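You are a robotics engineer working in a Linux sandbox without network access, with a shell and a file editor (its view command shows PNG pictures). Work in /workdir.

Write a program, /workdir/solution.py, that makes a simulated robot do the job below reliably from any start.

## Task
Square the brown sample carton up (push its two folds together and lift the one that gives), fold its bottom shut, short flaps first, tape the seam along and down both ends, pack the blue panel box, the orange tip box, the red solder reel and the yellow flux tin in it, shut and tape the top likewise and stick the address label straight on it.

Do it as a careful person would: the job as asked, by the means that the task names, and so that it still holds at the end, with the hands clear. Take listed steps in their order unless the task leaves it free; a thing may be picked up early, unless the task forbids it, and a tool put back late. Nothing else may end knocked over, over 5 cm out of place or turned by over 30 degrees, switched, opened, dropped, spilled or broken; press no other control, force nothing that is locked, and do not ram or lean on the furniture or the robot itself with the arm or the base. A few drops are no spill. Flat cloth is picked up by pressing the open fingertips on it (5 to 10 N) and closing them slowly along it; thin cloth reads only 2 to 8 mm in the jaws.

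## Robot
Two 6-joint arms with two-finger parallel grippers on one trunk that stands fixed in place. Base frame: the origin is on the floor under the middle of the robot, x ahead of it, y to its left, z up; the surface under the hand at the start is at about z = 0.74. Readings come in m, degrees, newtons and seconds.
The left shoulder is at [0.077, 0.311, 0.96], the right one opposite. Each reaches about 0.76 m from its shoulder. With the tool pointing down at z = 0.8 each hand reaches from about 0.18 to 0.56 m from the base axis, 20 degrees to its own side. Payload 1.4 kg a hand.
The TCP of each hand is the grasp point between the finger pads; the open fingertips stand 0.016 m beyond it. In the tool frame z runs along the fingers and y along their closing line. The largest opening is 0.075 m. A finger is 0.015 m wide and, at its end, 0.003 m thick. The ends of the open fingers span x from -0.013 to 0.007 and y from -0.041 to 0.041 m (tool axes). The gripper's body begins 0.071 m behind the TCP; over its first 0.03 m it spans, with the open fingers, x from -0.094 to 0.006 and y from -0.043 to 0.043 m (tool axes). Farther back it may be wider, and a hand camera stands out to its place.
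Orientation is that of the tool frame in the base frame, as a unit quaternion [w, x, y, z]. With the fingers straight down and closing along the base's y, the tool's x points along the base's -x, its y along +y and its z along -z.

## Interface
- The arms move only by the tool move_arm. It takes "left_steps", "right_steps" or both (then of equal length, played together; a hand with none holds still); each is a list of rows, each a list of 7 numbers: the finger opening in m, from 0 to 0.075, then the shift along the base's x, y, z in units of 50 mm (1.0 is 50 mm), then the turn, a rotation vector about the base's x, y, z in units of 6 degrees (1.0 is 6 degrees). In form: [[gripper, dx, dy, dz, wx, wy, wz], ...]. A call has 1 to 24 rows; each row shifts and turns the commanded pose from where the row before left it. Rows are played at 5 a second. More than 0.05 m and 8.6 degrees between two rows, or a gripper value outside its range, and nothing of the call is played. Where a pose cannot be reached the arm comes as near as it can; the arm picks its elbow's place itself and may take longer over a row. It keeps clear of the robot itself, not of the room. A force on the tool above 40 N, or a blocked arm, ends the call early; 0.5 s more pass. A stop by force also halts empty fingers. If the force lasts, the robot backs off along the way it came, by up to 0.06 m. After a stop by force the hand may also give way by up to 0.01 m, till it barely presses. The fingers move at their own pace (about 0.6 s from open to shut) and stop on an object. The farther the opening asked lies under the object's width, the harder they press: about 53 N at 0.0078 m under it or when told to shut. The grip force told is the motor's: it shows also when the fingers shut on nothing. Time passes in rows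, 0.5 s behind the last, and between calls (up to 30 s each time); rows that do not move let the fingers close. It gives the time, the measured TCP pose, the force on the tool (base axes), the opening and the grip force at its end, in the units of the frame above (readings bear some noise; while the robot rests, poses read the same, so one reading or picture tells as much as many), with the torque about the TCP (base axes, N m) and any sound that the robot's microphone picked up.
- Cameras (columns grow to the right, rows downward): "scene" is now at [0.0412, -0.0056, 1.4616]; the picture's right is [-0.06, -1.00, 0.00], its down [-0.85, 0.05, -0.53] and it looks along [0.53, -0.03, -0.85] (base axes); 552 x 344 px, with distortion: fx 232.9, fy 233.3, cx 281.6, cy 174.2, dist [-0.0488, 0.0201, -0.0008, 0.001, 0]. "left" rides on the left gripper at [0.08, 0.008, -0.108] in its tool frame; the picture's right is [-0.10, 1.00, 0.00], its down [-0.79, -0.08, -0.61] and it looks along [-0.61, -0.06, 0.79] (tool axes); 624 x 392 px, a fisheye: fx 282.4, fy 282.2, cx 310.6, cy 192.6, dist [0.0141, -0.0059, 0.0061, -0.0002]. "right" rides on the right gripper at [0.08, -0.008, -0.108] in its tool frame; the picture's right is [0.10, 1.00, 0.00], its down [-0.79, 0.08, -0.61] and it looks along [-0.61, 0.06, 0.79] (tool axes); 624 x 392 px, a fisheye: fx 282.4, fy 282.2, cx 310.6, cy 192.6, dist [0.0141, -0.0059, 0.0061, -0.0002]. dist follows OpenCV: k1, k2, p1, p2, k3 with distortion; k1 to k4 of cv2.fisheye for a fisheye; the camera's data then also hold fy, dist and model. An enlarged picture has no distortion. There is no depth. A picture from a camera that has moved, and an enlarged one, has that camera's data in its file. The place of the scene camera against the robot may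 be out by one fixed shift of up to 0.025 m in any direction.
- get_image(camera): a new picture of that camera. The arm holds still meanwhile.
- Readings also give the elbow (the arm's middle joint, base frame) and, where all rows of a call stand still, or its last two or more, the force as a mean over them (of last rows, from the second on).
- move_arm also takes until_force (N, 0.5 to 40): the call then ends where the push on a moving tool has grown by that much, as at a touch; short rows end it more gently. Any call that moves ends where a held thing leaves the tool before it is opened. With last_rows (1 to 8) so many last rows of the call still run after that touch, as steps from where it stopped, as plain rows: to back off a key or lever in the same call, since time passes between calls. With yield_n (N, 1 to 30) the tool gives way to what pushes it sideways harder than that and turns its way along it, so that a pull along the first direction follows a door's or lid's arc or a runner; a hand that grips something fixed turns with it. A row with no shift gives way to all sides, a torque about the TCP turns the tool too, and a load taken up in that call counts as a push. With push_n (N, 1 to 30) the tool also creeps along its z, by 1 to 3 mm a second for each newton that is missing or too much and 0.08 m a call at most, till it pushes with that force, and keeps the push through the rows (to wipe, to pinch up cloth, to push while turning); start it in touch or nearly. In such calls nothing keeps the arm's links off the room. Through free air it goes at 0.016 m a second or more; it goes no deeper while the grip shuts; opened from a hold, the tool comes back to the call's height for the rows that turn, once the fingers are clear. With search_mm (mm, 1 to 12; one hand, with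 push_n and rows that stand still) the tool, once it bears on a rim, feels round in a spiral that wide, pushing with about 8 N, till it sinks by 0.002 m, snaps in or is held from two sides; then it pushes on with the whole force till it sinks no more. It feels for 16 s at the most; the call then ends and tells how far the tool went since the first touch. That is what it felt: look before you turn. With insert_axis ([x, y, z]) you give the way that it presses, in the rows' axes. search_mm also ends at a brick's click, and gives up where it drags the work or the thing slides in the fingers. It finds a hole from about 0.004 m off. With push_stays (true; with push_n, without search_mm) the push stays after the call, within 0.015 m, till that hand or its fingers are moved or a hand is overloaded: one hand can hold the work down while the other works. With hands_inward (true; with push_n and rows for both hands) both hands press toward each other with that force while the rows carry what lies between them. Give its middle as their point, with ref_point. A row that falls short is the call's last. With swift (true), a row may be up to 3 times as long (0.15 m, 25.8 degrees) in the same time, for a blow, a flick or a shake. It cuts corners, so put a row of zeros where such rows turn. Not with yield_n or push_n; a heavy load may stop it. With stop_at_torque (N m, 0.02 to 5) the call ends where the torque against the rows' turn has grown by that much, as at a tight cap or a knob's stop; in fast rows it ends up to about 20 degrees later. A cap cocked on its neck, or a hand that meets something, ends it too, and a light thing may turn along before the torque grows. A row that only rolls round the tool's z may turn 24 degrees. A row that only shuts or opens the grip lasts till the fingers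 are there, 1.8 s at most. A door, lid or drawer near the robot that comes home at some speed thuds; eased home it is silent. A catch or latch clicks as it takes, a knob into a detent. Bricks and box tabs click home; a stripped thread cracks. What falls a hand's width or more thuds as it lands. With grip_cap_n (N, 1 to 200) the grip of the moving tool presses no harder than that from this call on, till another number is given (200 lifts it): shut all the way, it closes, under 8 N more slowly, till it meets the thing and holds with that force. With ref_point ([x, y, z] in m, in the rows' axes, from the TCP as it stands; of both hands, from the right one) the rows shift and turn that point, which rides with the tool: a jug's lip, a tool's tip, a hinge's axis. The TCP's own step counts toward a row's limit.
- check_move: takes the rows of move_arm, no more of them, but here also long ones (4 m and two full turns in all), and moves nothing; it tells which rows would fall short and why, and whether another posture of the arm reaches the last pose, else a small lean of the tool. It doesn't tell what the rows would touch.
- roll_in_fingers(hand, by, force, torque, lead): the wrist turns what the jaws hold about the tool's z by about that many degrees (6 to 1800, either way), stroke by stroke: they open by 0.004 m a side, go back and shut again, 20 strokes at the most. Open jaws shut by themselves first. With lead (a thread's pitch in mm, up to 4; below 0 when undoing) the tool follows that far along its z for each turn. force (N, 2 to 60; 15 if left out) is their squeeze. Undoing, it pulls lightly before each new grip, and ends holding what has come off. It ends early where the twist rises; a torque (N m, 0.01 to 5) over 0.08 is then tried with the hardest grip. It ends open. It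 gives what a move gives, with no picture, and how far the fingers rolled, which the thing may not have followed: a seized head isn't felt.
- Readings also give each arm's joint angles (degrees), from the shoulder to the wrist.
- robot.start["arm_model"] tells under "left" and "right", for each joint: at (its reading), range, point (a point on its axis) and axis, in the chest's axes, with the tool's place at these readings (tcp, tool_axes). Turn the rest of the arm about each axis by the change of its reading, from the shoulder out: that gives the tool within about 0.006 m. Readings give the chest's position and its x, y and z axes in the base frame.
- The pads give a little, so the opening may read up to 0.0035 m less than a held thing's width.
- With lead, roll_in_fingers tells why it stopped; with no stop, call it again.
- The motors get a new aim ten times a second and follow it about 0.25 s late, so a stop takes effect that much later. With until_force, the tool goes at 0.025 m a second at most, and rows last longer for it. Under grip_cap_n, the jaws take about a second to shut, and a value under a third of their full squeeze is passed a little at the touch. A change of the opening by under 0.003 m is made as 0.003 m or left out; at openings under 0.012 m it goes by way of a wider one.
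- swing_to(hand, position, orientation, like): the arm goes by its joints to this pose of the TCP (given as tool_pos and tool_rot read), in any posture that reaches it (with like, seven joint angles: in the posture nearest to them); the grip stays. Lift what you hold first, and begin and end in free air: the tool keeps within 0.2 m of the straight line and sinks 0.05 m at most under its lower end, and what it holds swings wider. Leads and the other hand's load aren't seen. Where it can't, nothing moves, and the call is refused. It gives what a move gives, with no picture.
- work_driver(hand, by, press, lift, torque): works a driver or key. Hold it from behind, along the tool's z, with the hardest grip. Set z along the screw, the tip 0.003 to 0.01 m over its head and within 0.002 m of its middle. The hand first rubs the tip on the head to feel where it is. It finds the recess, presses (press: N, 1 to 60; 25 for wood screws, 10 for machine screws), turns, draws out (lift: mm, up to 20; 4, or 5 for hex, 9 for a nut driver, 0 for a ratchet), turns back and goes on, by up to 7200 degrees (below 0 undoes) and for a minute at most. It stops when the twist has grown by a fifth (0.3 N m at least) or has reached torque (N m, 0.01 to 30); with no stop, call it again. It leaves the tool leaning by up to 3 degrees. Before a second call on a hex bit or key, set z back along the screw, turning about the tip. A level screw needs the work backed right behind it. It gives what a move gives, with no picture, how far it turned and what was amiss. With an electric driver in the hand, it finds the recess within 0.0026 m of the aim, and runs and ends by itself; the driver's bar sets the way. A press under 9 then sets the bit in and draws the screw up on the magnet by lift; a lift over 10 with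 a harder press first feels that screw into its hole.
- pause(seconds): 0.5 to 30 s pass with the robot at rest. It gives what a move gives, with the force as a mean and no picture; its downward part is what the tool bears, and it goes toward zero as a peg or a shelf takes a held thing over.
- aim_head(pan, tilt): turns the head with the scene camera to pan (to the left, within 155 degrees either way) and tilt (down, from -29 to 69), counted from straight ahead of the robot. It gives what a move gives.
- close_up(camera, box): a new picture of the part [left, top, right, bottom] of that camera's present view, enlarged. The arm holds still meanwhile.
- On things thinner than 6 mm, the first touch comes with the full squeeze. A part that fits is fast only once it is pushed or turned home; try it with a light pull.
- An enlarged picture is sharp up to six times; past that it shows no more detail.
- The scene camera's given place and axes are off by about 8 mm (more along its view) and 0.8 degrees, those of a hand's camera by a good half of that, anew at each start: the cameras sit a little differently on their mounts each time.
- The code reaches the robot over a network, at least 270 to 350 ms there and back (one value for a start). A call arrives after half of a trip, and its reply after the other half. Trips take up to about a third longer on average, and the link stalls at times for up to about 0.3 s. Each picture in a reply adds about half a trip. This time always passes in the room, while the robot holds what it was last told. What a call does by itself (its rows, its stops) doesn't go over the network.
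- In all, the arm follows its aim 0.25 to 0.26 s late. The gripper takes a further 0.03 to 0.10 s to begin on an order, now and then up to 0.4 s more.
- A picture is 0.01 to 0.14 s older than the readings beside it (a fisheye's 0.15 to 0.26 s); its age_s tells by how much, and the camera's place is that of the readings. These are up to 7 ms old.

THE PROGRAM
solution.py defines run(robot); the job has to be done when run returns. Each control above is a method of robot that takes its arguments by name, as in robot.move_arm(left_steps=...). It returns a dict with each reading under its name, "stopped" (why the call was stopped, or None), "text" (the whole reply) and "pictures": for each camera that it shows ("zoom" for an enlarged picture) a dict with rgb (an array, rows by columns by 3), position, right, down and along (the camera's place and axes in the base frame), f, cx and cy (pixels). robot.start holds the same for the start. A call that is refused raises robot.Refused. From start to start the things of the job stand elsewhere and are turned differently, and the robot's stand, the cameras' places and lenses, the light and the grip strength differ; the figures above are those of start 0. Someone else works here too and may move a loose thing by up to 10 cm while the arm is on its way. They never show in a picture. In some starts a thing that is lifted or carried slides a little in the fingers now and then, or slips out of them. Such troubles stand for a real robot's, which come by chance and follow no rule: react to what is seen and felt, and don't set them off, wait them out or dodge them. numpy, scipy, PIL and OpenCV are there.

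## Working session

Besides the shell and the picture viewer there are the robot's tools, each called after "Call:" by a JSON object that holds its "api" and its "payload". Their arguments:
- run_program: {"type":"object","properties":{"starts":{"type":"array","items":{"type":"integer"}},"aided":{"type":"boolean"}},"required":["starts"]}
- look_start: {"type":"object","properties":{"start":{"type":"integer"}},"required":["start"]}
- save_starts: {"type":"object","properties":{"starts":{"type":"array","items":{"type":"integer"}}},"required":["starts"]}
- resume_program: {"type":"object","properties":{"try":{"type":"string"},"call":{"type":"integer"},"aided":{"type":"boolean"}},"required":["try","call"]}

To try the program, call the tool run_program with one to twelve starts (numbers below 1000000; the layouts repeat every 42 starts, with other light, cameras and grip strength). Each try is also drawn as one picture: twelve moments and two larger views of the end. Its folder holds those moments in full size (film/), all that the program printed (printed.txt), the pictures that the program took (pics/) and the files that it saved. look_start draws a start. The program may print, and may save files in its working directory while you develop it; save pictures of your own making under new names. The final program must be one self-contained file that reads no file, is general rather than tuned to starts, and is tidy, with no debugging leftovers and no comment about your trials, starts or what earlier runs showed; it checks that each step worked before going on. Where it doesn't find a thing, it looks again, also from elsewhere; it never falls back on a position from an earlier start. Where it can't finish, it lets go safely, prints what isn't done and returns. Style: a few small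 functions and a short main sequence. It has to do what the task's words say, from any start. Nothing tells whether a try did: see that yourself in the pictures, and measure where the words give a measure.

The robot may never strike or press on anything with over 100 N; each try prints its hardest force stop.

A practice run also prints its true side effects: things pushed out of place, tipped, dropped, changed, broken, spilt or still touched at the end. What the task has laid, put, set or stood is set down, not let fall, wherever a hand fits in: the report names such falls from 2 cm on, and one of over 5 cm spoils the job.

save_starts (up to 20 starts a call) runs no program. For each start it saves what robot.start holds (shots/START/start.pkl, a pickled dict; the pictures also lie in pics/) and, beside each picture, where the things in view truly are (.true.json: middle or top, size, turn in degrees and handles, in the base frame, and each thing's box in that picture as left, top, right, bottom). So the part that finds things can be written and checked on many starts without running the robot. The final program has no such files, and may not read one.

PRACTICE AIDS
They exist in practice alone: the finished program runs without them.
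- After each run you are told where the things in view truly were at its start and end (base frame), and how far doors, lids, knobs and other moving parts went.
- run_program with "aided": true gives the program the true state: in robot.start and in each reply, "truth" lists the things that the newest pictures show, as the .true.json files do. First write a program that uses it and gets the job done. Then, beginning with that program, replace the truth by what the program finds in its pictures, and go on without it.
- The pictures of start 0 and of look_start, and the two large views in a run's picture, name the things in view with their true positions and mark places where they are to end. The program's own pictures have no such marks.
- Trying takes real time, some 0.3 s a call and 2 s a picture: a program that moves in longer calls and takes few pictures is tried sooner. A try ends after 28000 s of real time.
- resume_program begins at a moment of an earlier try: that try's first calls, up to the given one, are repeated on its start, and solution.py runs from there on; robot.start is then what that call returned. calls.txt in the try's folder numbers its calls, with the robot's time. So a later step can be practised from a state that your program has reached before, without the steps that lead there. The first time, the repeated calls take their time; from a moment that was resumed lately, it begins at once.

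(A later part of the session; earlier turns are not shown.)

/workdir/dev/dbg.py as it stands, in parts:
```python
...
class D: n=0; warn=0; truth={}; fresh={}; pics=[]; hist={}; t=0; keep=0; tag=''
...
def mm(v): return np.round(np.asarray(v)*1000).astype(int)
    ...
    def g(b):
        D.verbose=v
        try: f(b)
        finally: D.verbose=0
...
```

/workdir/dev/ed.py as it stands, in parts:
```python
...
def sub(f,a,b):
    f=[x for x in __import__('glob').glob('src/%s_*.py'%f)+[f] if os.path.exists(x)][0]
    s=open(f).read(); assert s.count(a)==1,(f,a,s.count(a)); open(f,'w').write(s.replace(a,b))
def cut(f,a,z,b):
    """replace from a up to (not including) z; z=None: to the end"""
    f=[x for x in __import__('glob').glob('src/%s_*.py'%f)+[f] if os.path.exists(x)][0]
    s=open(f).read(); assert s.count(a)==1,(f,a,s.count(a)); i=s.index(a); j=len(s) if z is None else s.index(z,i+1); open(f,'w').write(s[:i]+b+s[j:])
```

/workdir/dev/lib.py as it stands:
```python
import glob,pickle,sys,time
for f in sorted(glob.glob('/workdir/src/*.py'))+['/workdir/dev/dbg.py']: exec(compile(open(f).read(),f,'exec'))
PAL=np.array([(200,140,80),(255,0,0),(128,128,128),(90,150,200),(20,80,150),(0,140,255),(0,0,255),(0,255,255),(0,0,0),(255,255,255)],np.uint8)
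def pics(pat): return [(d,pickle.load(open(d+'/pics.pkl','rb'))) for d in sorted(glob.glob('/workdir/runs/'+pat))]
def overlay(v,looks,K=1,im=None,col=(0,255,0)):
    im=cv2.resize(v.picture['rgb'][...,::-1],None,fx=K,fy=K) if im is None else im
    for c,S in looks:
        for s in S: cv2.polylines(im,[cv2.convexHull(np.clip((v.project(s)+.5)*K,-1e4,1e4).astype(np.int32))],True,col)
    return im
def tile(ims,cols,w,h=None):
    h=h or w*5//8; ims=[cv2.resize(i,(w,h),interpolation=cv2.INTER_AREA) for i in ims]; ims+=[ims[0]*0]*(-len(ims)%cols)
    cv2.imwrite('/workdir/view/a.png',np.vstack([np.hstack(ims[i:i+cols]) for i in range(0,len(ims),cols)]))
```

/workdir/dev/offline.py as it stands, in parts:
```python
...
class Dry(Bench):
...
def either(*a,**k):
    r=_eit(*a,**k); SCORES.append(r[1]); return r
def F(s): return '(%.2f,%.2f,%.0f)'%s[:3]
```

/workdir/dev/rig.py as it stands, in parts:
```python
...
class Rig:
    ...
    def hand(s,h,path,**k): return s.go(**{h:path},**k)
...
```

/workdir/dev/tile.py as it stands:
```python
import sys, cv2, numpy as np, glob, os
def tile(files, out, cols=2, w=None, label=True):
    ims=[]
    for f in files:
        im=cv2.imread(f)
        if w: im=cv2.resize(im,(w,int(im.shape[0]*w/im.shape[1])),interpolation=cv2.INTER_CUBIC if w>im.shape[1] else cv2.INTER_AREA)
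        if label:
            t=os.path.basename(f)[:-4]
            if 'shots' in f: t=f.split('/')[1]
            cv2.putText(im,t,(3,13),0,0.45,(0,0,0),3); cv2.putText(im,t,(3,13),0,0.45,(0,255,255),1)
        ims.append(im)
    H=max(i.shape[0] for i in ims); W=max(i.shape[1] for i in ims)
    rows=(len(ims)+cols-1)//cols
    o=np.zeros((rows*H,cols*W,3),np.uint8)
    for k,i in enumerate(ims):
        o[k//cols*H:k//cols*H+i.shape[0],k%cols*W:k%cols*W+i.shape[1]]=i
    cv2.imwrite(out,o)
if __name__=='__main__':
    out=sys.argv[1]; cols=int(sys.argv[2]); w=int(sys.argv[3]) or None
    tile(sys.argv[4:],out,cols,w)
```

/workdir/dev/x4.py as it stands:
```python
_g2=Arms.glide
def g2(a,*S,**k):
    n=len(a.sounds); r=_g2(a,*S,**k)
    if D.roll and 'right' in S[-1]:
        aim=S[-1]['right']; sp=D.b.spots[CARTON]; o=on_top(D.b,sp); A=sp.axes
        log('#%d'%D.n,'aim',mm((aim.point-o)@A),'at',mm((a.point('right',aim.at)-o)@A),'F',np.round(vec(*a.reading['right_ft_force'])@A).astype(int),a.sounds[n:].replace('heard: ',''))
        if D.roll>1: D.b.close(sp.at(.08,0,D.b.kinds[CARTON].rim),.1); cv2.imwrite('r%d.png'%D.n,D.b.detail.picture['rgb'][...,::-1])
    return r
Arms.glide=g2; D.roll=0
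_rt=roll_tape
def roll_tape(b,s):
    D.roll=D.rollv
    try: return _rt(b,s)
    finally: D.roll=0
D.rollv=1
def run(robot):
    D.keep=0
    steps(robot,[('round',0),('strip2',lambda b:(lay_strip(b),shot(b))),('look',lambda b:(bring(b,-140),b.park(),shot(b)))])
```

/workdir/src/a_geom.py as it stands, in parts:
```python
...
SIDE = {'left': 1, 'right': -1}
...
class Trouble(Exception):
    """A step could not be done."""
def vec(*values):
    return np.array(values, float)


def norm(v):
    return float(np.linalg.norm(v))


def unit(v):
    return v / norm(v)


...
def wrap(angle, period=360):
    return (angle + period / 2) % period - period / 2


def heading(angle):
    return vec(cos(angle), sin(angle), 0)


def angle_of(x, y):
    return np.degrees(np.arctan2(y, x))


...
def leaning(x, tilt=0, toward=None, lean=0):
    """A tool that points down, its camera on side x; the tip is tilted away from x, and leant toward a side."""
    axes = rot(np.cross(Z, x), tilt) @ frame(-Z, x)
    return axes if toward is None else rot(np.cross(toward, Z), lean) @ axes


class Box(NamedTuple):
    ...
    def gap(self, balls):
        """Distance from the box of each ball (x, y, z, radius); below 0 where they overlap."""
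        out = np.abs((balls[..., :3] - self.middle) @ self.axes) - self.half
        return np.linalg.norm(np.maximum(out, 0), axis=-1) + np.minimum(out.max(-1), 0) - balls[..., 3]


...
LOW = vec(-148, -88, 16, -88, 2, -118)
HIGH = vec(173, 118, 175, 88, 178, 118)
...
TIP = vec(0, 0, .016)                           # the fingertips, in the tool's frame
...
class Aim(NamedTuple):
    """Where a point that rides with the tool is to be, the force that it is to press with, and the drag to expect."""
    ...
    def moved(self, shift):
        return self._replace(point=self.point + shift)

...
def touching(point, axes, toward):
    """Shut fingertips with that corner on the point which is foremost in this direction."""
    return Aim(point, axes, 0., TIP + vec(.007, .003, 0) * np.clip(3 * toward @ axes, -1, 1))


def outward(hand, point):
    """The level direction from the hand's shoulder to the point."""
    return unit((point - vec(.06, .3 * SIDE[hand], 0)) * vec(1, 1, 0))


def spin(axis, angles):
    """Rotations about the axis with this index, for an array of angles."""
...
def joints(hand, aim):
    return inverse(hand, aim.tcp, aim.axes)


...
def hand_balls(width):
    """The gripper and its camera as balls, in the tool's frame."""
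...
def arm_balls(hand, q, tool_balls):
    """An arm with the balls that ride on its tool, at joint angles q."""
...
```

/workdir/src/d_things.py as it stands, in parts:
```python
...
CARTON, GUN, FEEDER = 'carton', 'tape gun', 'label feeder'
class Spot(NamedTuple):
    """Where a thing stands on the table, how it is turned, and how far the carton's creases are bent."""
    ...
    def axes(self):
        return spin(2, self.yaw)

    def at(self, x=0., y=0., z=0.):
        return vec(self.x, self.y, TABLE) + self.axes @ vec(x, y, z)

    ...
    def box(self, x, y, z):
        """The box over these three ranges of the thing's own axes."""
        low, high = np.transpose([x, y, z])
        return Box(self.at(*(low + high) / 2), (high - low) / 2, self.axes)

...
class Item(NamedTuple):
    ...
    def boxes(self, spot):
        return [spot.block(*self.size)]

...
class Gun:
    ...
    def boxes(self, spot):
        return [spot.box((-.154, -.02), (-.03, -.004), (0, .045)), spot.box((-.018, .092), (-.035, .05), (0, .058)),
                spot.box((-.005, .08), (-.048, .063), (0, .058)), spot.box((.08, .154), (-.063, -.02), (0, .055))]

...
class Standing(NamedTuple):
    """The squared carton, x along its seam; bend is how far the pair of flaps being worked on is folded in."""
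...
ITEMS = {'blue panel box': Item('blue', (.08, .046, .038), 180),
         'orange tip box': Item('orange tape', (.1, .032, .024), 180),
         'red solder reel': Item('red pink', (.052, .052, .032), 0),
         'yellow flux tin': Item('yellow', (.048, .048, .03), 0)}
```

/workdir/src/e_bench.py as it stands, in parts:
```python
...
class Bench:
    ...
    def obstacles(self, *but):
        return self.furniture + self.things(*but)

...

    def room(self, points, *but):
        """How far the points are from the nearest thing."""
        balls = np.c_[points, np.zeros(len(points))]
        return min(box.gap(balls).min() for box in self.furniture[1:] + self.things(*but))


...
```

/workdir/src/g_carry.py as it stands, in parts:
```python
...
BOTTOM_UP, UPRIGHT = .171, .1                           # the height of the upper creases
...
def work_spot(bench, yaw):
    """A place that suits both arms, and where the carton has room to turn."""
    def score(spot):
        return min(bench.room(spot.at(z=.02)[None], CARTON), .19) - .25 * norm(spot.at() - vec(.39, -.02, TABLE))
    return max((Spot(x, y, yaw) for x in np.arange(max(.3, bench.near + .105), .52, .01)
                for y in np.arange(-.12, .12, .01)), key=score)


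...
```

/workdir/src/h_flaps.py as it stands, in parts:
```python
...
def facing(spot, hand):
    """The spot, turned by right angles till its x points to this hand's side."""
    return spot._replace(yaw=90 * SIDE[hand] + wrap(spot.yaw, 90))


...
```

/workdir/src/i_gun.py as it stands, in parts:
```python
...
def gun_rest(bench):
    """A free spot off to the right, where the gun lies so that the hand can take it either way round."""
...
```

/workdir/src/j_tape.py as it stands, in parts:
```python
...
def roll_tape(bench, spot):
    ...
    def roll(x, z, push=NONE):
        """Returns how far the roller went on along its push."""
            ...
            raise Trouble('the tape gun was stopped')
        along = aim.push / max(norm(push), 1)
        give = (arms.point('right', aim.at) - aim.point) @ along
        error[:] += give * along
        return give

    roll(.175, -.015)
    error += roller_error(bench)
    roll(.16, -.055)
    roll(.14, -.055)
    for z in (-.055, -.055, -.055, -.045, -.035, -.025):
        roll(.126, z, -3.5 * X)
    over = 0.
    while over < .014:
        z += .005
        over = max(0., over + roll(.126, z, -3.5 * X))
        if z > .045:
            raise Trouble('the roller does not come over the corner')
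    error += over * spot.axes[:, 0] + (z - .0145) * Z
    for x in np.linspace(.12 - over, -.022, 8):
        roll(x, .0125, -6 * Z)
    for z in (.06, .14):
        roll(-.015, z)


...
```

View /workdir/view/t.png

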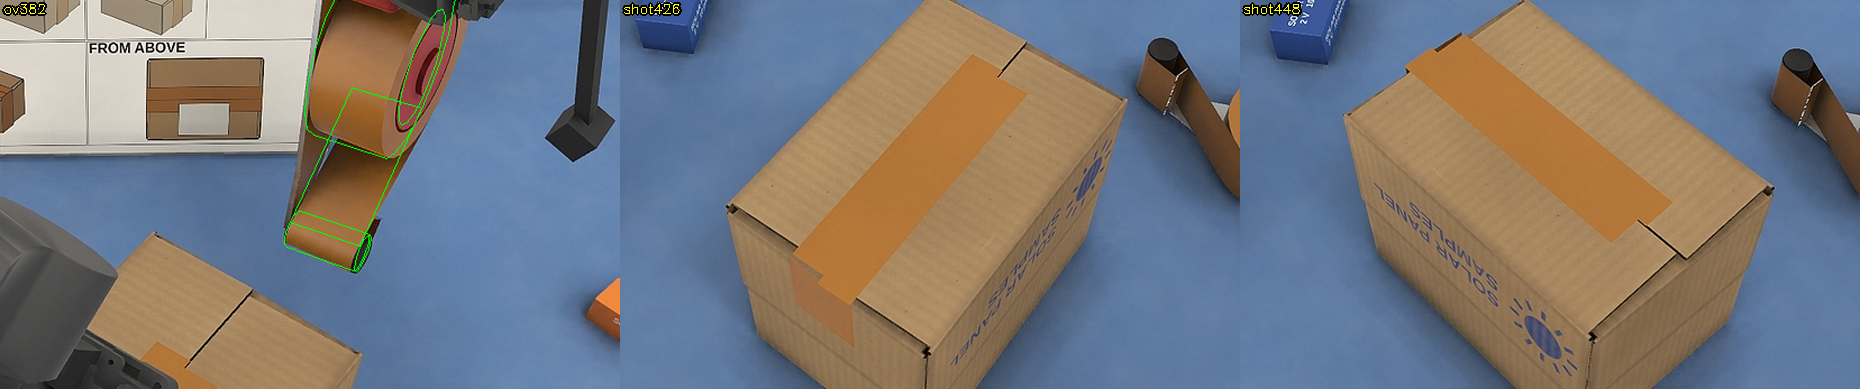

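```bash
cd /workdir; python3 - <<'E'
exec(open('/workdir/dev/ed.py').read())
cut('j',"    roll(.16, -.055)\n","    for z in (.06, .14):",'''    for press in (6, 8, 10):
        roll(.15, -.055)
        arms.sounds = ''
        for z in (-.055, -.055, -.045, -.035, -.025, -.015, -.008):
            roll(.126, z, -press * X)
        roll(.126, -.008, -X)
        if 'rip' in arms.sounds:
            break
    else:
        raise Trouble('the tape does not stick')
    roll(.128, .022)
    roll(.11, .022)
    for x in (.11, *np.linspace(.11, -.022, 8)):
        roll(x, .0125, -6 * Z)
''')
E
cat dev/ed.py; sed -n '/^def roll_tape/,/^def lay_strip/p' src/j_tape.py; dev/res "087_start1:round" dev/x4.py
```

```text
import os; os.chdir('/workdir')
def sub(f,a,b):
    f=[x for x in __import__('glob').glob('src/%s_*.py'%f)+[f] if os.path.exists(x)][0]
    s=open(f).read(); assert s.count(a)==1,(f,a,s.count(a)); open(f,'w').write(s.replace(a,b))
def cut(f,a,z,b):
    """replace from a up to (not including) z; z=None: to the end"""
    f=[x for x in __import__('glob').glob('src/%s_*.py'%f)+[f] if os.path.exists(x)][0]
    s=open(f).read(); assert s.count(a)==1,(f,a,s.count(a)); i=s.index(a); j=len(s) if z is None else s.index(z,i+1); open(f,'w').write(s[:i]+b+s[j:])
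def roll_tape(bench, spot):
    """Rolls tape up the right end wall, feels where that ends, goes on along the seam to past its middle, and parts it."""
    arms, error = bench.arms, np.zeros(3)

    def roll(x, z, push=NONE):
        """Returns how far the roller went on along its push."""
        aim = rolling(bench, spot, x, z, push).moved(error)
        if not arms.follow({'right': aim}, within=.003, limit=9, tries=1 if push.any() else 4):
            raise Trouble('the tape gun was stopped')
        along = aim.push / max(norm(push), 1)
        give = (arms.point('right', aim.at) - aim.point) @ along
        error[:] += give * along
        return give

    roll(.175, -.015)
    error += roller_error(bench)
    for press in (6, 8, 10):
        roll(.15, -.055)
        arms.sounds = ''
        for z in (-.055, -.055, -.045, -.035, -.025, -.015, -.008):
            roll(.126, z, -press * X)
        roll(.126, -.008, -X)
        if 'rip' in arms.sounds:
            break
    else:
        raise Trouble('the tape does not stick')
    roll(.128, .022)
    roll(.11, .022)
    for x in (.11, *np.linspace(.11, -.022, 8)):
        roll(x, .0125, -6 * Z)
    for z in (.06, .14):
        roll(-.015, z)


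def lay_strip(bench):
runs/087_start1 round call 353
16:40:17
```

Call:
{"api": "resume_program", "payload": {"try": "087_start1", "call": 353, "aided": true}}

```text
start 1: the program ran to its end; ended at 892 s after 91 calls; force stops 0; side effects: none; picture: runs/089_start1/film.png
truly, at the start (base frame, m): blue panel box middle [0.692, 0.183, 0.759], turned -10.0 degrees; brown sample carton inside top [0.463, 0.144, 0.818], turned -92.0 degrees; orange tip box middle [0.599, -0.431, 0.752], turned -138.0 degrees; red solder reel middle [0.619, 0.311, 0.756], turned 157.0 degrees; yellow flux tin middle [0.443, -0.392, 0.755], turned 170.0 degrees; address label middle [0.448, 0.335, 0.815], turned -90.0 degrees; brown sample carton back bottom flap middle [0.414, -0.005, 0.751], turned to 0.0 degrees (shut 90.0, open 0.0); brown sample carton back wall middle [0.501, -0.007, 0.751], turned to 178.0 degrees (shut 90.0, open 0.0); brown sample carton front bottom flap middle [0.419, 0.145, 0.742], turned to 0.0 degrees (shut 90.0, open 0.0); brown sample carton left bottom flap middle [0.424, 0.18, 0.748], turned to 0.0 degrees (shut 90.0, open 0.0); label feeder middle [0.481, 0.335, 0.777], turned -90.0 degrees; brown sample carton back top flap middle [0.587, -0.01, 0.751], turned to 0.0 degrees (shut 90.0, open 0.0); red tape gun middle [0.519, -0.256, 0.769], turned 10.0 degrees; brown sample carton left wall middle [0.506, 0.178, 0.748], turned to 2.0 degrees (shut 90.0, open 0.0); brown sample carton front top flap middle [0.592, 0.14, 0.742], turned to 0.0 degrees (shut 90.0, open 0.0)
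truly, at the end (base frame, m): brown sample carton middle [0.481, -0.078, 0.864], turned 43.0 degrees; blue panel box middle [0.692, 0.183, 0.759], turned -10.0 degrees; brown sample carton inside top [0.428, -0.022, 0.906], turned 43.0 degrees; orange tip box middle [0.599, -0.431, 0.752], turned -138.0 degrees; red solder reel middle [0.619, 0.311, 0.756], turned 157.0 degrees; yellow flux tin middle [0.443, -0.392, 0.755], turned 170.0 degrees; address label middle [0.448, 0.335, 0.815], turned -90.0 degrees; label feeder middle [0.481, 0.335, 0.777], turned -90.0 degrees; brown sample carton left wall middle [0.349, -0.096, 0.864], turned to 87.4 degrees (shut 90.0, open 0.0); brown sample carton left bottom flap middle [0.378, -0.071, 0.908], turned to 89.9 degrees (shut 90.0, open 0.0); red tape gun middle [0.53, -0.354, 0.769], turned 80.0 degrees; brown sample carton left top flap middle [0.349, -0.096, 0.782], turned to 0.1 degrees (shut 90.0, open 0.0); brown sample carton back wall middle [0.38, 0.039, 0.864], turned to 92.6 degrees (shut 90.0, open 0.0); brown sample carton front bottom flap middle [0.454, -0.05, 0.912], turned to 90.1 degrees (shut 90.0, open 0.0); brown sample carton back bottom flap middle [0.406, 0.011, 0.912], turned to 90.2 degrees (shut 90.0, open 0.0); brown sample carton back top flap middle [0.381, 0.039, 0.778], turned to 0.5 degrees (shut 90.0, open 0.0)
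truly, parts that move: brown sample carton back bottom flap turns from 90 (shut) to 0 (open) degrees: 0 at the start, 0 to 90.3 on the way, 90.2 at the end; brown sample carton back wall turns from 90 (shut) to 0 (open) degrees: 178 at the start, 92.5 to 178 on the way, 92.6 at the end; brown sample carton front bottom flap turns from 90 (shut) to 0 (open) degrees: 0 at the start, 0 to 90.2 on the way, 90.1 at the end; brown sample carton left bottom flap turns from 90 (shut) to 0 (open) degrees: 0 at the start, 0 to 90 on the way, 89.9 at the end; brown sample carton back top flap turns from 90 (shut) to 0 (open) degrees: 0 at the start, 0 to 0.6 on the way, 0.5 at the end; brown sample carton left wall turns from 90 (shut) to 0 (open) degrees: 2 at the start, 2 to 87.5 on the way, 87.4 at the end; brown sample carton front top flap turns from 90 (shut) to 0 (open) degrees: 0 at the start, 0 to 0.5 on the way, 0.5 at the end; brown sample carton right wall turns from 90 (shut) to 0 (open) degrees: 87.4 at the start, 87.4 to 87.5 on the way, 87.4 at the end
```

```bash
cd /workdir; dev/lg 089 - 70 | grep -v find; cd runs/089_start1; python3 ../../dev/tile.py ../../view/t.png 2 620 shot*.png
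```

```text
runs/089_start1
#380 aim [175 0 -15] at [169 -6 -19] F [5 4 -2] 
#381 aim [175 0 -15] at [171 -1 -17] F [4 3 -2] 
#382 aim [175 0 -15] at [174 0 -16] F [-2 -2 -5] 
 roller [-1 15] -6.25
#384 aim [140 11 -55] at [140 9 -54] F [3 1 -4] 
#385 aim [116 11 -55] at [102 7 -55] F [7 1 -3] 
#386 aim [102 11 -55] at [100 11 -55] F [9 2 -3] 
#387 aim [100 11 -45] at [100 11 -48] F [5 0 -6] 
#388 aim [100 11 -35] at [100 10 -37] F [3 -3 -6] rip
#389 aim [100 11 -25] at [100 12 -26] F [6 0 -5] rip
#390 aim [100 11 -15] at [99 12 -14] F [6 -1 -5] 
#391 aim [99 11 -8] at [98 12 -8] F [6 -1 -6] rip
#392 aim [98 11 -8] at [103 12 -3] F [0 -3 -5] 
#393 aim [105 11 22] at [104 15 26] F [-4 -4 -7] 
#394 aim [105 11 22] at [107 14 26] F [0 0 -3] 
#395 aim [105 11 22] at [106 9 22] F [-1 -1 -5] 
#396 aim [87 11 22] at [90 11 21] F [2 2 -2] 
#397 aim [87 11 22] at [86 11 22] F [1 0 -4] 
#398 aim [87 11 13] at [88 13 17] F [1 1 4] rip
#399 aim [87 11 17] at [88 12 17] F [0 -1 1] 
#400 aim [68 11 17] at [78 12 18] F [0 1 2] 
#401 aim [49 11 18] at [54 12 18] F [2 1 1] rip
#402 aim [31 11 18] at [31 10 19] F [-1 -2 0] rip
#403 aim [12 11 19] at [11 12 19] F [1 0 1] rip
#404 aim [-7 11 19] at [-7 11 19] F [1 0 2] rip
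#405 aim [-26 11 19] at [-26 11 19] F [1 1 2] rip
#406 aim [-45 11 19] at [-46 12 20] F [1 1 2] rip
#407 aim [-38 11 67] at [-49 8 65] F [-1 2 -3] 
#408 aim [-38 11 67] at [-42 9 67] F [1 3 -1] 
#409 aim [-38 11 67] at [-38 12 67] F [1 0 -4] 
 ! 410 move_arm ['heard: snap']
#410 aim [-38 11 147] at [-38 11 149] F [0 -2 -7] snap
== strip2 call 424 t=829
 low comfort pinched 0.36
== look call 444 t=892
real 152 sim 892 calls 444
```

View /workdir/view/t.png

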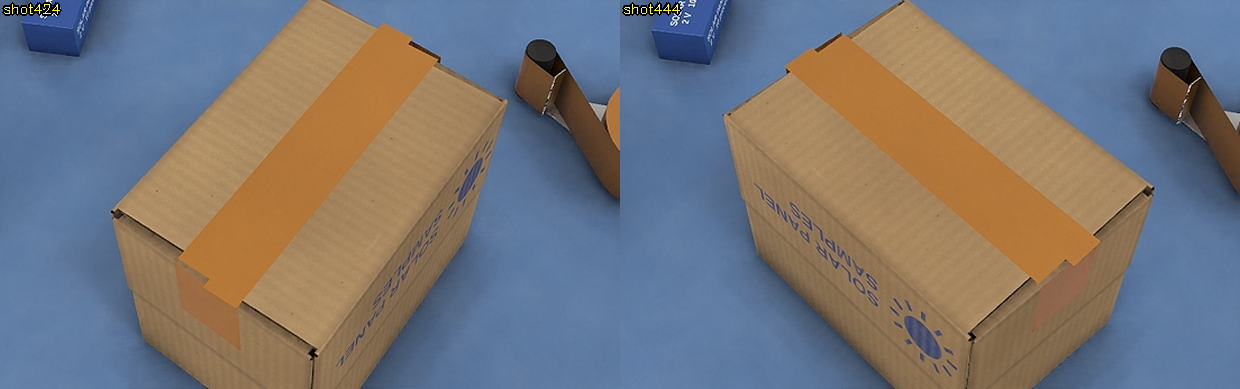

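```bash
cd /workdir; sed -n '/^def leaning/,/^class Box/p;/^class Aim/,/^def spin/p;/^def hand_balls/,$p' src/a_geom.py; cat dev/offline.py; ls shots | tr '\n' ' '
```

```text
def leaning(x, tilt=0, toward=None, lean=0):
    """A tool that points down, its camera on side x; the tip is tilted away from x, and leant toward a side."""
    axes = rot(np.cross(Z, x), tilt) @ frame(-Z, x)
    return axes if toward is None else rot(np.cross(toward, Z), lean) @ axes


class Box(NamedTuple):
class Aim(NamedTuple):
    """Where a point that rides with the tool is to be, the force that it is to press with, and the drag to expect."""
    point: np.ndarray
    axes: np.ndarray
    grip: float = 0.
    at: np.ndarray = TIP
    push: np.ndarray = NONE
    drag: np.ndarray = NONE

    @property
    def tcp(self):
        return self.point - self.axes @ self.at

    def moved(self, shift):
        return self._replace(point=self.point + shift)

    def pressing(self, push, drag=NONE):
        return self._replace(push=push, drag=drag)

    def opened(self, grip):
        return self._replace(grip=grip)


class Hold(NamedTuple):
    """The TCP and the tool's axes in the frame of a gripped thing."""
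    tcp: np.ndarray
    axes: np.ndarray

    def aim(self, point, axes, at, grip=0.):
        """Puts the thing's own point `at` on the point, with the thing turned to these axes."""
        return Aim(point, axes @ self.axes, grip, (at - self.tcp) @ self.axes)

    def load(self, balls):
        return placed(balls, -self.tcp @ self.axes, self.axes.T)


def touching(point, axes, toward):
    """Shut fingertips with that corner on the point which is foremost in this direction."""
    return Aim(point, axes, 0., TIP + vec(.007, .003, 0) * np.clip(3 * toward @ axes, -1, 1))


def outward(hand, point):
    """The level direction from the hand's shoulder to the point."""
    return unit((point - vec(.06, .3 * SIDE[hand], 0)) * vec(1, 1, 0))


def spin(axis, angles):
def hand_balls(width):
    """The gripper and its camera as balls, in the tool's frame."""
    parts = [beads((-.044, 0, -.11), (-.044, 0, -.166), .04, 3), beads((0, 0, -.135), (.07, 0, -.128), .01, 4),
             vec(.091, 0, -.122, .02)]
    thick = np.linspace(.003, .013, 7)
    for s in (1, -1):
        y = s * width / 2
        parts += [beads((.004, y + s * .002, .013), (-.005, y + s * .013, -.06), thick, 7),
                  beads((-.005, y + s * .002, .013), (-.08, y + s * .013, -.06), thick, 7),
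                  beads((-.012, s * .025, -.088), (-.076, s * .025, -.088), .02, 4)]
    return np.vstack(parts)


def arm_balls(hand, q, tool_balls):
    """An arm with the balls that ride on its tool, at joint angles q."""
    tcp, axes, (shoulder, elbow, crook, pitch, wrist, motor) = forward(hand, q)
    centres = np.concatenate([np.linspace(shoulder, elbow, 6, axis=-2)[..., 2:, :],
                              np.linspace(crook, pitch, 7, axis=-2), np.stack([wrist, motor], -2)], -2)
    links = np.concatenate([centres, np.full((*centres.shape[:-1], 1), .046)], -1)
    return np.concatenate([links, placed(tool_balls, tcp, axes)], -2)


def comfort(hand, aims, obstacles, load=None):
    """For each aim, 1 where the arm has ample room there and in its joints, and about 0 where it has none."""
    q = inverse(hand, np.array([aim.tcp for aim in aims]), np.array([aim.axes for aim in aims]))
    tool = hand_balls(aims[0].grip)
    need = np.minimum(.2 * (TIP[2] - tool[:, 2]), .022)
    if load is not None:
        tool, need = np.vstack([tool, load]), np.r_[need, np.full(len(load), .012)]
    balls = arm_balls(hand, q, tool)
    need = np.r_[np.full(balls.shape[1] - len(need), .03), need]
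    room = np.min([(box.gap(balls) + .004) / (need + .004) for box in obstacles + TRUNK], (0, 2))
    return np.minimum(np.minimum(room, 1), np.minimum(q - LOW, HIGH - q).min(-1) / 14)


def easiest(hand, way, obstacles, *ranges, load=None):
    """The style for which way(hand, *style), a list of aims, is most comfortable, and its score.

    A style has one value from each range, whose first values are preferred.
    """
    styles = list(product(*ranges))
    aims = [aim for style in styles for aim in way(hand, *style)]
    scores = comfort(hand, aims, obstacles, load).reshape(len(styles), -1).min(1)
    scores -= .03 * np.sum(list(product(*(range(len(values)) for values in ranges))), 1)
    return styles[scores.argmax()], scores.max()


def either(way, obstacles, *ranges, hands=SIDE, load=None):
    """The easiest way of any one hand as stages ({hand: aim}), and its score."""
    best = {hand: easiest(hand, way, obstacles, *ranges, load=load) for hand in hands}
    hand = max(best, key=lambda hand: best[hand][1])
    return [{hand: aim} for aim in way(hand, *best[hand][0])], best[hand][1]


def together(way, obstacles, *ranges):
    """The easiest ways of both hands as stages ({hand: aim}), the worse score, and their styles."""
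    styles, scores = zip(*(easiest(hand, way, obstacles, *ranges) for hand in SIDE))
    ways = [way(hand, *style) for hand, style in zip(SIDE, styles)]
    return [dict(zip(SIDE, aims)) for aims in zip(*ways)], min(scores), dict(zip(SIDE, styles))
exec(open('/workdir/dev/lib.py').read())
import json,os
os.makedirs('/tmp/fake',exist_ok=True); os.chdir('/tmp/fake')
def truth(s):
    o={}
    for c in ('left','right','scene'):
        d=json.load(open(f'/workdir/shots/{s}/pics/000_{c}.true.json'))
        for t in d['things']: o[t['name'].replace('brown sample carton','C')]=t
    return o
exec(open('/workdir/dev/fake.py').read().split("if __name__")[0].replace("S={}; exec(open('/workdir/solution.py').read(),S);","S=globals();"))
SCORES=[]
class Dry(Bench):
    def __init__(s,n):
        T=truth(n); s.arms=Arms(Fake(n)); s.kinds={GUN:Gun(),CARTON:Flat(),FEEDER:Feeder(),**ITEMS}; s.n=n
        if 'C' not in T: t=T['C inside']; T['C']=dict(centre=Spot(*t['top'][:2],t['yaw']).at(0,.042),yaw=t['yaw'])
        if 'red tape gun' not in T: T['red tape gun']=dict(centre=(.369,-.356),yaw=10)
        s.spots={k:true_spot(k,T) for k in s.kinds}; g=s.spots[GUN]; s.near=max(.18,g.x-.195); far=g.x+.5; s.back=far-.21; s.left=g.y+.865; s.right=g.y-.32
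        s.furniture=[Box(vec(s.near+.35,0,TABLE-.1),vec(.36,1,.1)),Box(vec(far,(s.left+s.right)/2,.9),vec(.21,.24,.16)),Box(vec(.5,s.left+.22,1),vec(1,.2,1))]
        s.park()
    def find(s,name): return s.spots[name]
_tog=together
def together(*a,**k):
    r=_tog(*a,**k); SCORES.append(r[1]); return r
_eit=either
def either(*a,**k):
    r=_eit(*a,**k); SCORES.append(r[1]); return r
def F(s): return '(%.2f,%.2f,%.0f)'%s[:3]
0 1 10 11 12 13 14 15 16 17 18 19 2 3 4 5 6 7 8 9 
```

```bash
cd /workdir; dev/mk >/dev/null; cat > dev/e24.py <<'E'
exec(open('/workdir/dev/offline.py').read())
for n in range(20):
    b=Dry(n); o=[]
    for k in ITEMS:
        s=b.spots[k]; h='left' if s.y>0 else 'right'; d=s.at()-vec(.06,.3*SIDE[h],.74); 
        o.append('%s (%.2f,%5.2f) r%.2f %s'%(k[0],s.x,s.y,norm(d),'%3.0f'%wrap(s.yaw-angle_of(*d[:2]),180) if ITEMS[k].period else ''))
    print('%2d'%n,'near %.2f'%b.near,' | '.join(o),'| F',F(b.spots[FEEDER]))
E
python3 dev/e24.py
```

```text
 0 near 0.22 b (0.60, 0.13) r0.57 -25 | o (0.68,-0.42) r0.63 -69 | r (0.55, 0.26) r0.49  | y (0.50,-0.51) r0.48  | F (0.36,0.29,-103)
 1 near 0.32 b (0.69, 0.18) r0.64   0 | o (0.60,-0.43) r0.55  56 | r (0.62, 0.31) r0.56  | y (0.44,-0.39) r0.39  | F (0.48,0.34,-90)
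 2 near 0.27 b (0.69, 0.23) r0.63 -45 | o (0.60,-0.50) r0.58 -34 | r (0.49, 0.40) r0.44  | y (0.42,-0.48) r0.40  | F (0.48,0.28,-96)
 3 near 0.27 b (0.69, 0.20) r0.64  -3 | o (0.69,-0.37) r0.63  75 | r (0.64, 0.09) r0.62  | y (0.60,-0.43) r0.55  | F (0.43,0.34,-90)
 4 near 0.32 b (0.63, 0.26) r0.57  82 | o (0.67,-0.49) r0.64  -3 | r (0.64, 0.40) r0.59  | y (0.73,-0.24) r0.67  | F (0.48,0.28,-90)
 5 near 0.27 b (0.66, 0.41) r0.61 -60 | o (0.61,-0.45) r0.57  72 | r (0.69, 0.07) r0.67  | y (0.41,-0.43) r0.38  | F (0.51,0.31,-92)
 6 near 0.18 b (0.59, 0.22) r0.53  22 | o (0.65,-0.39) r0.60  41 | r (0.54,-0.02) r0.55  | y (0.34,-0.47) r0.33  | F (0.33,0.34,-122)
 7 near 0.22 b (0.61,-0.02) r0.61 -29 | o (0.60,-0.51) r0.58  32 | r (0.53, 0.27) r0.47  | y (0.43,-0.54) r0.44  | F (0.38,0.23,-90)
 8 near 0.18 b (0.54, 0.33) r0.48 -61 | o (0.26,-0.42) r0.23 -82 | r (0.39, 0.35) r0.33  | y (0.47,-0.48) r0.44  | F (0.27,0.35,-88)
 9 near 0.22 b (0.59, 0.06) r0.58 -86 | o (0.47,-0.48) r0.45  -7 | r (0.48, 0.42) r0.44  | y (0.36,-0.46) r0.34  | F (0.38,0.28,-90)
10 near 0.27 b (0.64,-0.01) r0.65 -36 | o (0.60,-0.46) r0.56  48 | r (0.66, 0.08) r0.64  | y (0.69,-0.20) r0.64  | F (0.43,0.28,-90)
11 near 0.32 b (0.46, 0.40) r0.41 -36 | o (0.64,-0.52) r0.62  73 | r (0.60, 0.25) r0.54  | y (0.52,-0.48) r0.49  | F (0.48,0.28,-90)
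12 near 0.18 b (0.43, 0.21) r0.39  28 | o (0.54,-0.50) r0.52  54 | r (0.44, 0.36) r0.39  | y (0.62,-0.23) r0.57  | F (0.27,0.25,-80)
13 near 0.22 b (0.51, 0.24) r0.45  24 | o (0.45,-0.48) r0.43  67 | r (0.32, 0.33) r0.26  | y (0.70,-0.32) r0.64  | F (0.43,0.37,-94)
14 near 0.27 b (0.51, 0.36) r0.45  57 | o (0.38,-0.58) r0.42  86 | r (0.66, 0.01) r0.66  | y (0.63,-0.55) r0.62  | F (0.40,0.20,-79)
15 near 0.18 b (0.56, 0.07) r0.55 -35 | o (0.67,-0.41) r0.62 -11 | r (0.45, 0.38) r0.40  | y (0.28,-0.43) r0.26  | F (0.26,0.36,-92)
16 near 0.18 b (0.52, 0.41) r0.47 -81 | o (0.49,-0.50) r0.47 -46 | r (0.40, 0.45) r0.37  | y (0.32,-0.46) r0.31  | F (0.31,0.33,-92)
17 near 0.27 b (0.49, 0.47) r0.46  53 | o (0.56,-0.44) r0.52 -68 | r (0.63, 0.47) r0.59  | y (0.46,-0.40) r0.41  | F (0.43,0.34,-90)
18 near 0.22 b (0.54, 0.18) r0.50  42 | o (0.50,-0.53) r0.50 -38 | r (0.60,-0.03) r0.61  | y (0.38,-0.52) r0.38  | F (0.38,0.24,-98)
19 near 0.18 b (0.45, 0.38) r0.40 -14 | o (0.61,-0.42) r0.57 -74 | r (0.56, 0.43) r0.52  | y (0.62,-0.25) r0.57  | F (0.33,0.33,-98)
```

```bash
cd /workdir; cat > dev/e25.py <<'E'
exec(open('/workdir/dev/offline.py').read())
def walls(sp,bend):
    k=Standing(UPRIGHT,'short'); B=k.boxes(sp._replace(bend=bend))[1:]
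    return B+[sp.box((s*.1065,s*.1135)[::s],(-.078,.078),(0,.1)) for s in(1,-1)]+[sp.box((-.113,.113),(s*.0715,s*.0785)[::s],(0,.1)) for s in(1,-1)]
for x in (.39,.43):
  sp=Spot(x,-.02,-90)
  for hand,s,w in(('left',.012,.046),('left',.068,.052),('right',.045,.032),('right',.068,.048)):
    side=facing(sp,hand)
    for v in(-.03,.03):
        o=[]
        for tilt,lean in((0,0),(0,10),(-8,0),(-8,10),(-15,10)):
            ax=leaning(side.axes[:,0],tilt,np.sign(v)*X,lean)
            P=side.at(s,0,0)+v*X
            a=[Aim(P+z*Z,ax,w+.01,TIP-vec(.003,0,.012)) for z in(.027,.12,.215)]
            m=[np.minimum(joints(hand,k)-LOW,HIGH-joints(hand,k)).min() for k in a]
            B=arm_balls(hand,joints(hand,a[0]),hand_balls(w+.01)); g=[b.gap(B).min()*1000 for b in walls(sp,-55)]
            o.append('%3.0f %3.0f %3.0f g%3.0f %3.0f'%(*m,min(g[0],g[1],g[4],g[5]),min(g[2],g[3],g[6],g[7])))
        print(x,hand[0],s,'%5.2f'%v,' | '.join(o))
E
python3 dev/e25.py; sed -n '/^LOW\|^STIFF\|^FRICT\|^HIGH/p' src/a_geom.py
```

```text
0.39 l 0.012 -0.03  37  20  -3 g 25 -13 |  24   7 -22 g 23  -1 |  26   9 -21 g 14 -12 |  12  -7 -26 g 13  -3 |  -3 -19 -29 g  4  -5
0.39 l 0.012  0.03  26   9 -15 g 25 -19 |  42  25   0 g 23  -1 |  12  -9 -19 g 14 -26 |  30  13 -13 g 13  -3 |  16  -8 -17 g  4  -5
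0.39 l 0.068 -0.03  44  27   7 g -7 -16 |  32  15  -6 g -9  -4 |  35  19  -1 g 13 -16 |  23   7 -16 g 11  -6 |  15  -0 -31 g 26  -8
0.39 l 0.068  0.03  36  20  -4 g -7 -20 |  50  34  13 g -9  -4 |  27  10 -20 g 13 -28 |  41  25   3 g 11  -6 |  32  16  -8 g 26  -8
0.39 r 0.045 -0.03  46  29   9 g  6  -5 |  34  17  -4 g  4   1 |  38  22   1 g 26  -6 |  26  10 -12 g 25   2 |  18   3 -20 g 32   2
0.39 r 0.045  0.03  38  22  -0 g  6 -20 |  52  36  15 g  4   4 |  30  14 -12 g 26 -28 |  43  27   7 g 25  -1 |  35  19  -2 g 37  -4
0.39 r 0.068 -0.03  48  31  11 g -7 -14 |  36  19  -1 g -9  -2 |  41  24   4 g 13 -14 |  29  13  -8 g 11  -4 |  22   7 -14 g 26  -6
0.39 r 0.068  0.03  41  24   3 g -7 -21 |  55  38  18 g -9  -2 |  33  17  -5 g 13 -29 |  47  31  10 g 11  -4 |  39  23   3 g 26  -6
0.43 l 0.012 -0.03  31  14 -15 g 25 -13 |  14 -11 -21 g 23  -1 |  18  -1 -19 g 14 -12 |  -5 -15 -25 g 17  -6 |  -9 -19 -28 g 21 -16
0.43 l 0.012  0.03  10  -4 -13 g 25 -19 |  35  17  -7 g 23  -1 |  -2  -8 -17 g 27 -15 |  20  -2 -11 g 13  -3 |  -2  -6 -15 g 12   3
0.43 l 0.068 -0.03  39  23   1 g -7 -16 |  25   8 -23 g -9  -4 |  30  14 -10 g 13 -16 |  15  -2 -26 g 11  -6 |   6 -14 -29 g 26  -8
0.43 l 0.068  0.03  28  11 -15 g -7 -21 |  45  29   6 g -9  -4 |  17  -4 -18 g 13 -28 |  35  19 -12 g 11  -6 |  25   8 -16 g 26  -8
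0.43 r 0.045 -0.03  41  25   4 g  6  -5 |  27  11 -14 g  4  -1 |  33  17  -5 g 26  -5 |  18   2 -27 g 25   0 |  10  -6 -30 g 33   2
0.43 r 0.045  0.03  31  14 -15 g  6 -21 |  47  31   9 g  4   3 |  21   4 -19 g 26 -29 |  38  22  -2 g 25  -2 |  29  13 -16 g 37  -5
0.43 r 0.068 -0.03  44  27   6 g -7 -14 |  29  13  -9 g -9  -2 |  36  20  -1 g 13 -13 |  22   6 -19 g 11  -4 |  15  -1 -30 g 26  -6
0.43 r 0.068  0.03  34  18  -9 g -7 -21 |  50  34  13 g -9  -2 |  26   9 -19 g 13 -29 |  42  26   4 g 11  -4 |  34  18  -6 g 26  -6
LOW = vec(-148, -88, 16, -88, 2, -118)
HIGH = vec(173, 118, 175, 88, 178, 118)
STIFFNESS = vec(80, 80, 80, 10, 10, 10)         # N m per radian
FRICTION = vec(1, 1, 1, .15, .15, .15)          # N m
```

```bash
cd /workdir; cat > src/k_pack.py <<'E'


# ---------------------------------------------------------------- packing

GRASP = TIP - vec(.003, 0, .012)                        # where the middle of a held item is
# How far past the carton's middle each item goes, and the tool's tilt there. The tall box keeps clear of the flaps' arcs.
SLOTS = {'blue panel box': (.014, 6), 'red solder reel': (.068, 24), 'yellow flux tin': (.068, 24),
         'orange tip box': (.04, 15)}


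def grasping(bench, hand, name, spot):
    """The easiest stages from above the item to around it, and their score."""
    def way(hand, turn, more, lean):
        x = heading(spot.yaw + turn) if kind.period else spin(2, turn) @ -out
        aim = Aim(spot.at(z=.02), leaning(x, SLOTS[name][1] + more, out, lean), min(.075, kind.size[1] + .03), GRASP)
        return [aim.moved(.06 * (Z - aim.axes[:, 2])), aim.moved(.018 * (Z - aim.axes[:, 2])), aim]

    kind, out = ITEMS[name], outward(hand, spot.at())
    return either(way, bench.obstacles(name), (0, 180) if kind.period else (0, 25, -25, 50, -50, 80, -80),
                  (0, 10, -10, 20, -20), (0, 9), hands=[hand])


def bring_within_reach(bench, hand, name):
    """Drags the item till the hand can take it."""
    kind = ITEMS[name]

    def worth(shift):
        end = spot._replace(x=spot.x + shift[0], y=spot.y + shift[1])
        if bench.room(spot.at(z=.02) + np.outer((.4, .7, 1), shift), name) < kind.size[0] / 2 + .012 or not bench.holds(end):
            return -9
        return np.clip(grasping(bench, hand, name, end)[1], 0, .8) - 2 * shift @ outward(hand, spot.at()) - 2 * norm(shift)

    for _ in range(5):
        spot = bench.spots[name]
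        if grasping(bench, hand, name, spot)[1] > .4:
            return
        shift = max((length * heading(way) for length in (.05, .09, .13) for way in range(0, 360, 30)), key=worth)
        drag(bench, name, vec(0, 0, kind.size[2]) - .005 * unit(shift) @ spot.axes, shift, 6)
    raise Trouble('the %s stays out of reach' % name)


def placing(bench, hand, name, row, spot):
    """The stages from above the carton to its floor, in the far (1) or near (-1) row."""
    def way(hand, more_tilt, more_lean):
        def aim(height, early, across):
            axes = leaning(side.axes[:, 0], tilt + early * more_tilt, away, 9 * row * across + early * more_lean)
            return Aim(side.at(-past, 0, height) + .028 * row * across * away, axes, 0., GRASP)
        return [aim(.225, 1, 0), aim(.13, .6, 0), aim(.08, .15, .7), aim(.04, 0, 1), aim(.027, 0, 1)]

    side, (past, tilt) = facing(spot, hand), SLOTS[name]
    away = -SIDE[hand] * side.axes[:, 1]
    return either(way, bench.obstacles(CARTON, name), (0, 12, 24), (10, 18, 26), hands=[hand])
E
python3 - <<'E'
exec(open('/workdir/dev/ed.py').read())
sub('e','''    def room(self, points, *but):''','''    def holds(self, spot):
        """Whether the spot is well on the table."""
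        return self.near + .06 < spot.x and self.right + .05 < spot.y < self.left - .06

    def room(self, points, *but):''')
E
dev/mk >/dev/null; cat > dev/e26.py <<'E'
exec(open('/workdir/dev/offline.py').read())
import time
def drag(b,name,top,shift,press):
    spot=b.spots[name]
    def way(hand, lean, turn):
        out = outward(hand, spot.at())
        aim = touching(spot.at(*top), leaning(spin(2, turn) @ -out, 0, out, lean), -Z)
        return [aim.moved(.05 * Z), aim,aim.moved(shift), aim.moved(shift + .05 * Z)]
    S,sc=either(way, b.obstacles(name), (15, 30, 42, 54, 66), (0, 45, -45,80,-80))
    O.append('drag%s %s %.1f'%(list(S[0])[0][0],mm(shift[:2]),sc)); b.spots[name]=spot._replace(x=spot.x+shift[0],y=spot.y+shift[1])
for n in range(20):
    b=Dry(n); t=time.time(); b.spots[GUN]=gun_rest(b); b.kinds[CARTON]=Standing(UPRIGHT,'short'); b.spots[CARTON]=work_spot(b,-90)._replace(bend=-50); O=[F(b.spots[CARTON])]
    for name,hand,row in zip(SLOTS,('left','left','right','right'),(1,-1,1,-1)):
        O.append('|'+name[0])
        try: bring_within_reach(b,hand,name)
        except Trouble: O.append('FAIL')
        O.append('%.1f/%.1f'%(grasping(b,hand,name,b.spots[name])[1],placing(b,hand,name,row,b.spots[CARTON])[1])); del b.spots[name]
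    print(n,*O,'%.0fs'%(time.time()-t))
E
python3 dev/e26.py
```

```text
0 (0.39,-0.02,-90) |b 0.9/1.0 |r 0.9/1.0 |y 1.0/1.0 |o dragr [-50   0] 0.9 0.9/1.0 3s
1 (0.43,-0.02,-90) |b dragl [-50   0] 0.9 0.9/1.0 |r 0.7/1.0 |y 1.0/1.0 |o 0.9/1.0 2s
2 (0.39,-0.02,-90) |b dragl [-25  43] 0.9 0.9/1.0 |r 0.8/1.0 |y 1.0/1.0 |o 1.0/1.0 3s
3 (0.39,-0.02,-90) |b 0.8/1.0 |r 0.9/1.0 |y 1.0/1.0 |o dragr [-90   0] 0.9 1.0/1.0 3s
4 (0.43,-0.02,-90) |b dragl [-25 -43] 0.9 dragl [-25 -43] 0.9 dragl [  0 -90] -0.0 0.7/1.0 |r 0.9/1.0 |y 0.7/1.0 |o 0.5/1.0 3s
5 (0.39,-0.02,-90) |b dragl [-43  25] 0.9 0.8/1.0 |r 0.9/1.0 |y 1.0/1.0 |o 0.6/1.0 3s
6 (0.32,-0.00,-90) |b 0.7/1.0 |r 0.9/1.0 |y 1.0/1.0 |o dragr [-25  43] 1.0 1.0/1.0 3s
7 (0.38,-0.02,-90) |b dragr [-43  25] 0.5 dragl [ 65 113] 0.3 0.5/1.0 |r 0.9/1.0 |y 0.9/1.0 |o 0.9/1.0 3s
8 (0.39,-0.02,-90) |b 0.9/1.0 |r 0.9/1.0 |y 1.0/1.0 |o 1.0/1.0 2s
9 (0.37,-0.03,-90) |b dragl [-43  25] 0.2 0.9/1.0 |r 1.0/1.0 |y 1.0/1.0 |o 1.0/1.0 2s
10 (0.39,-0.02,-90) |b dragr [-43  25] -0.2 dragl [-43  25] -0.1 dragl [  0 130] -0.2 0.9/1.0 |r 0.9/1.0 |y 0.9/1.0 |o 0.9/1.0 3s
11 (0.43,-0.02,-90) |b dragl [-43  25] 1.0 0.9/1.0 |r 0.5/1.0 |y 0.9/1.0 |o dragr [-43  25] 0.9 0.9/1.0 3s
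12 (0.39,-0.02,-90) |b 0.8/1.0 |r 0.9/1.0 |y 0.4/1.0 |o 1.0/1.0 2s
13 (0.39,-0.02,-90) |b 0.8/1.0 |r 0.7/1.0 |y 0.9/1.0 |o 1.0/1.0 2s
14 (0.40,-0.06,-90) |b 1.0/1.0 |r 0.5/1.0 |y 1.0/1.0 |o 1.0/1.0 2s
15 (0.37,-0.03,-90) |b 0.9/1.0 |r 0.9/1.0 |y 0.9/1.0 |o 0.9/1.0 2s
16 (0.39,-0.02,-90) |b 1.0/1.0 |r 0.9/1.0 |y 1.0/1.0 |o 1.0/1.0 2s
17 (0.39,-0.02,-90) |b 1.0/1.0 |r 0.9/1.0 |y 0.9/1.0 |o 0.9/1.0 2s
18 (0.39,-0.02,-90) |b dragl [-25  43] 1.0 0.8/1.0 |r 0.5/1.0 |y 1.0/1.0 |o 1.0/1.0 2s
19 (0.39,-0.02,-90) |b 1.0/1.0 |r 1.0/1.0 |y 0.5/1.0 |o 0.5/1.0 2s
```

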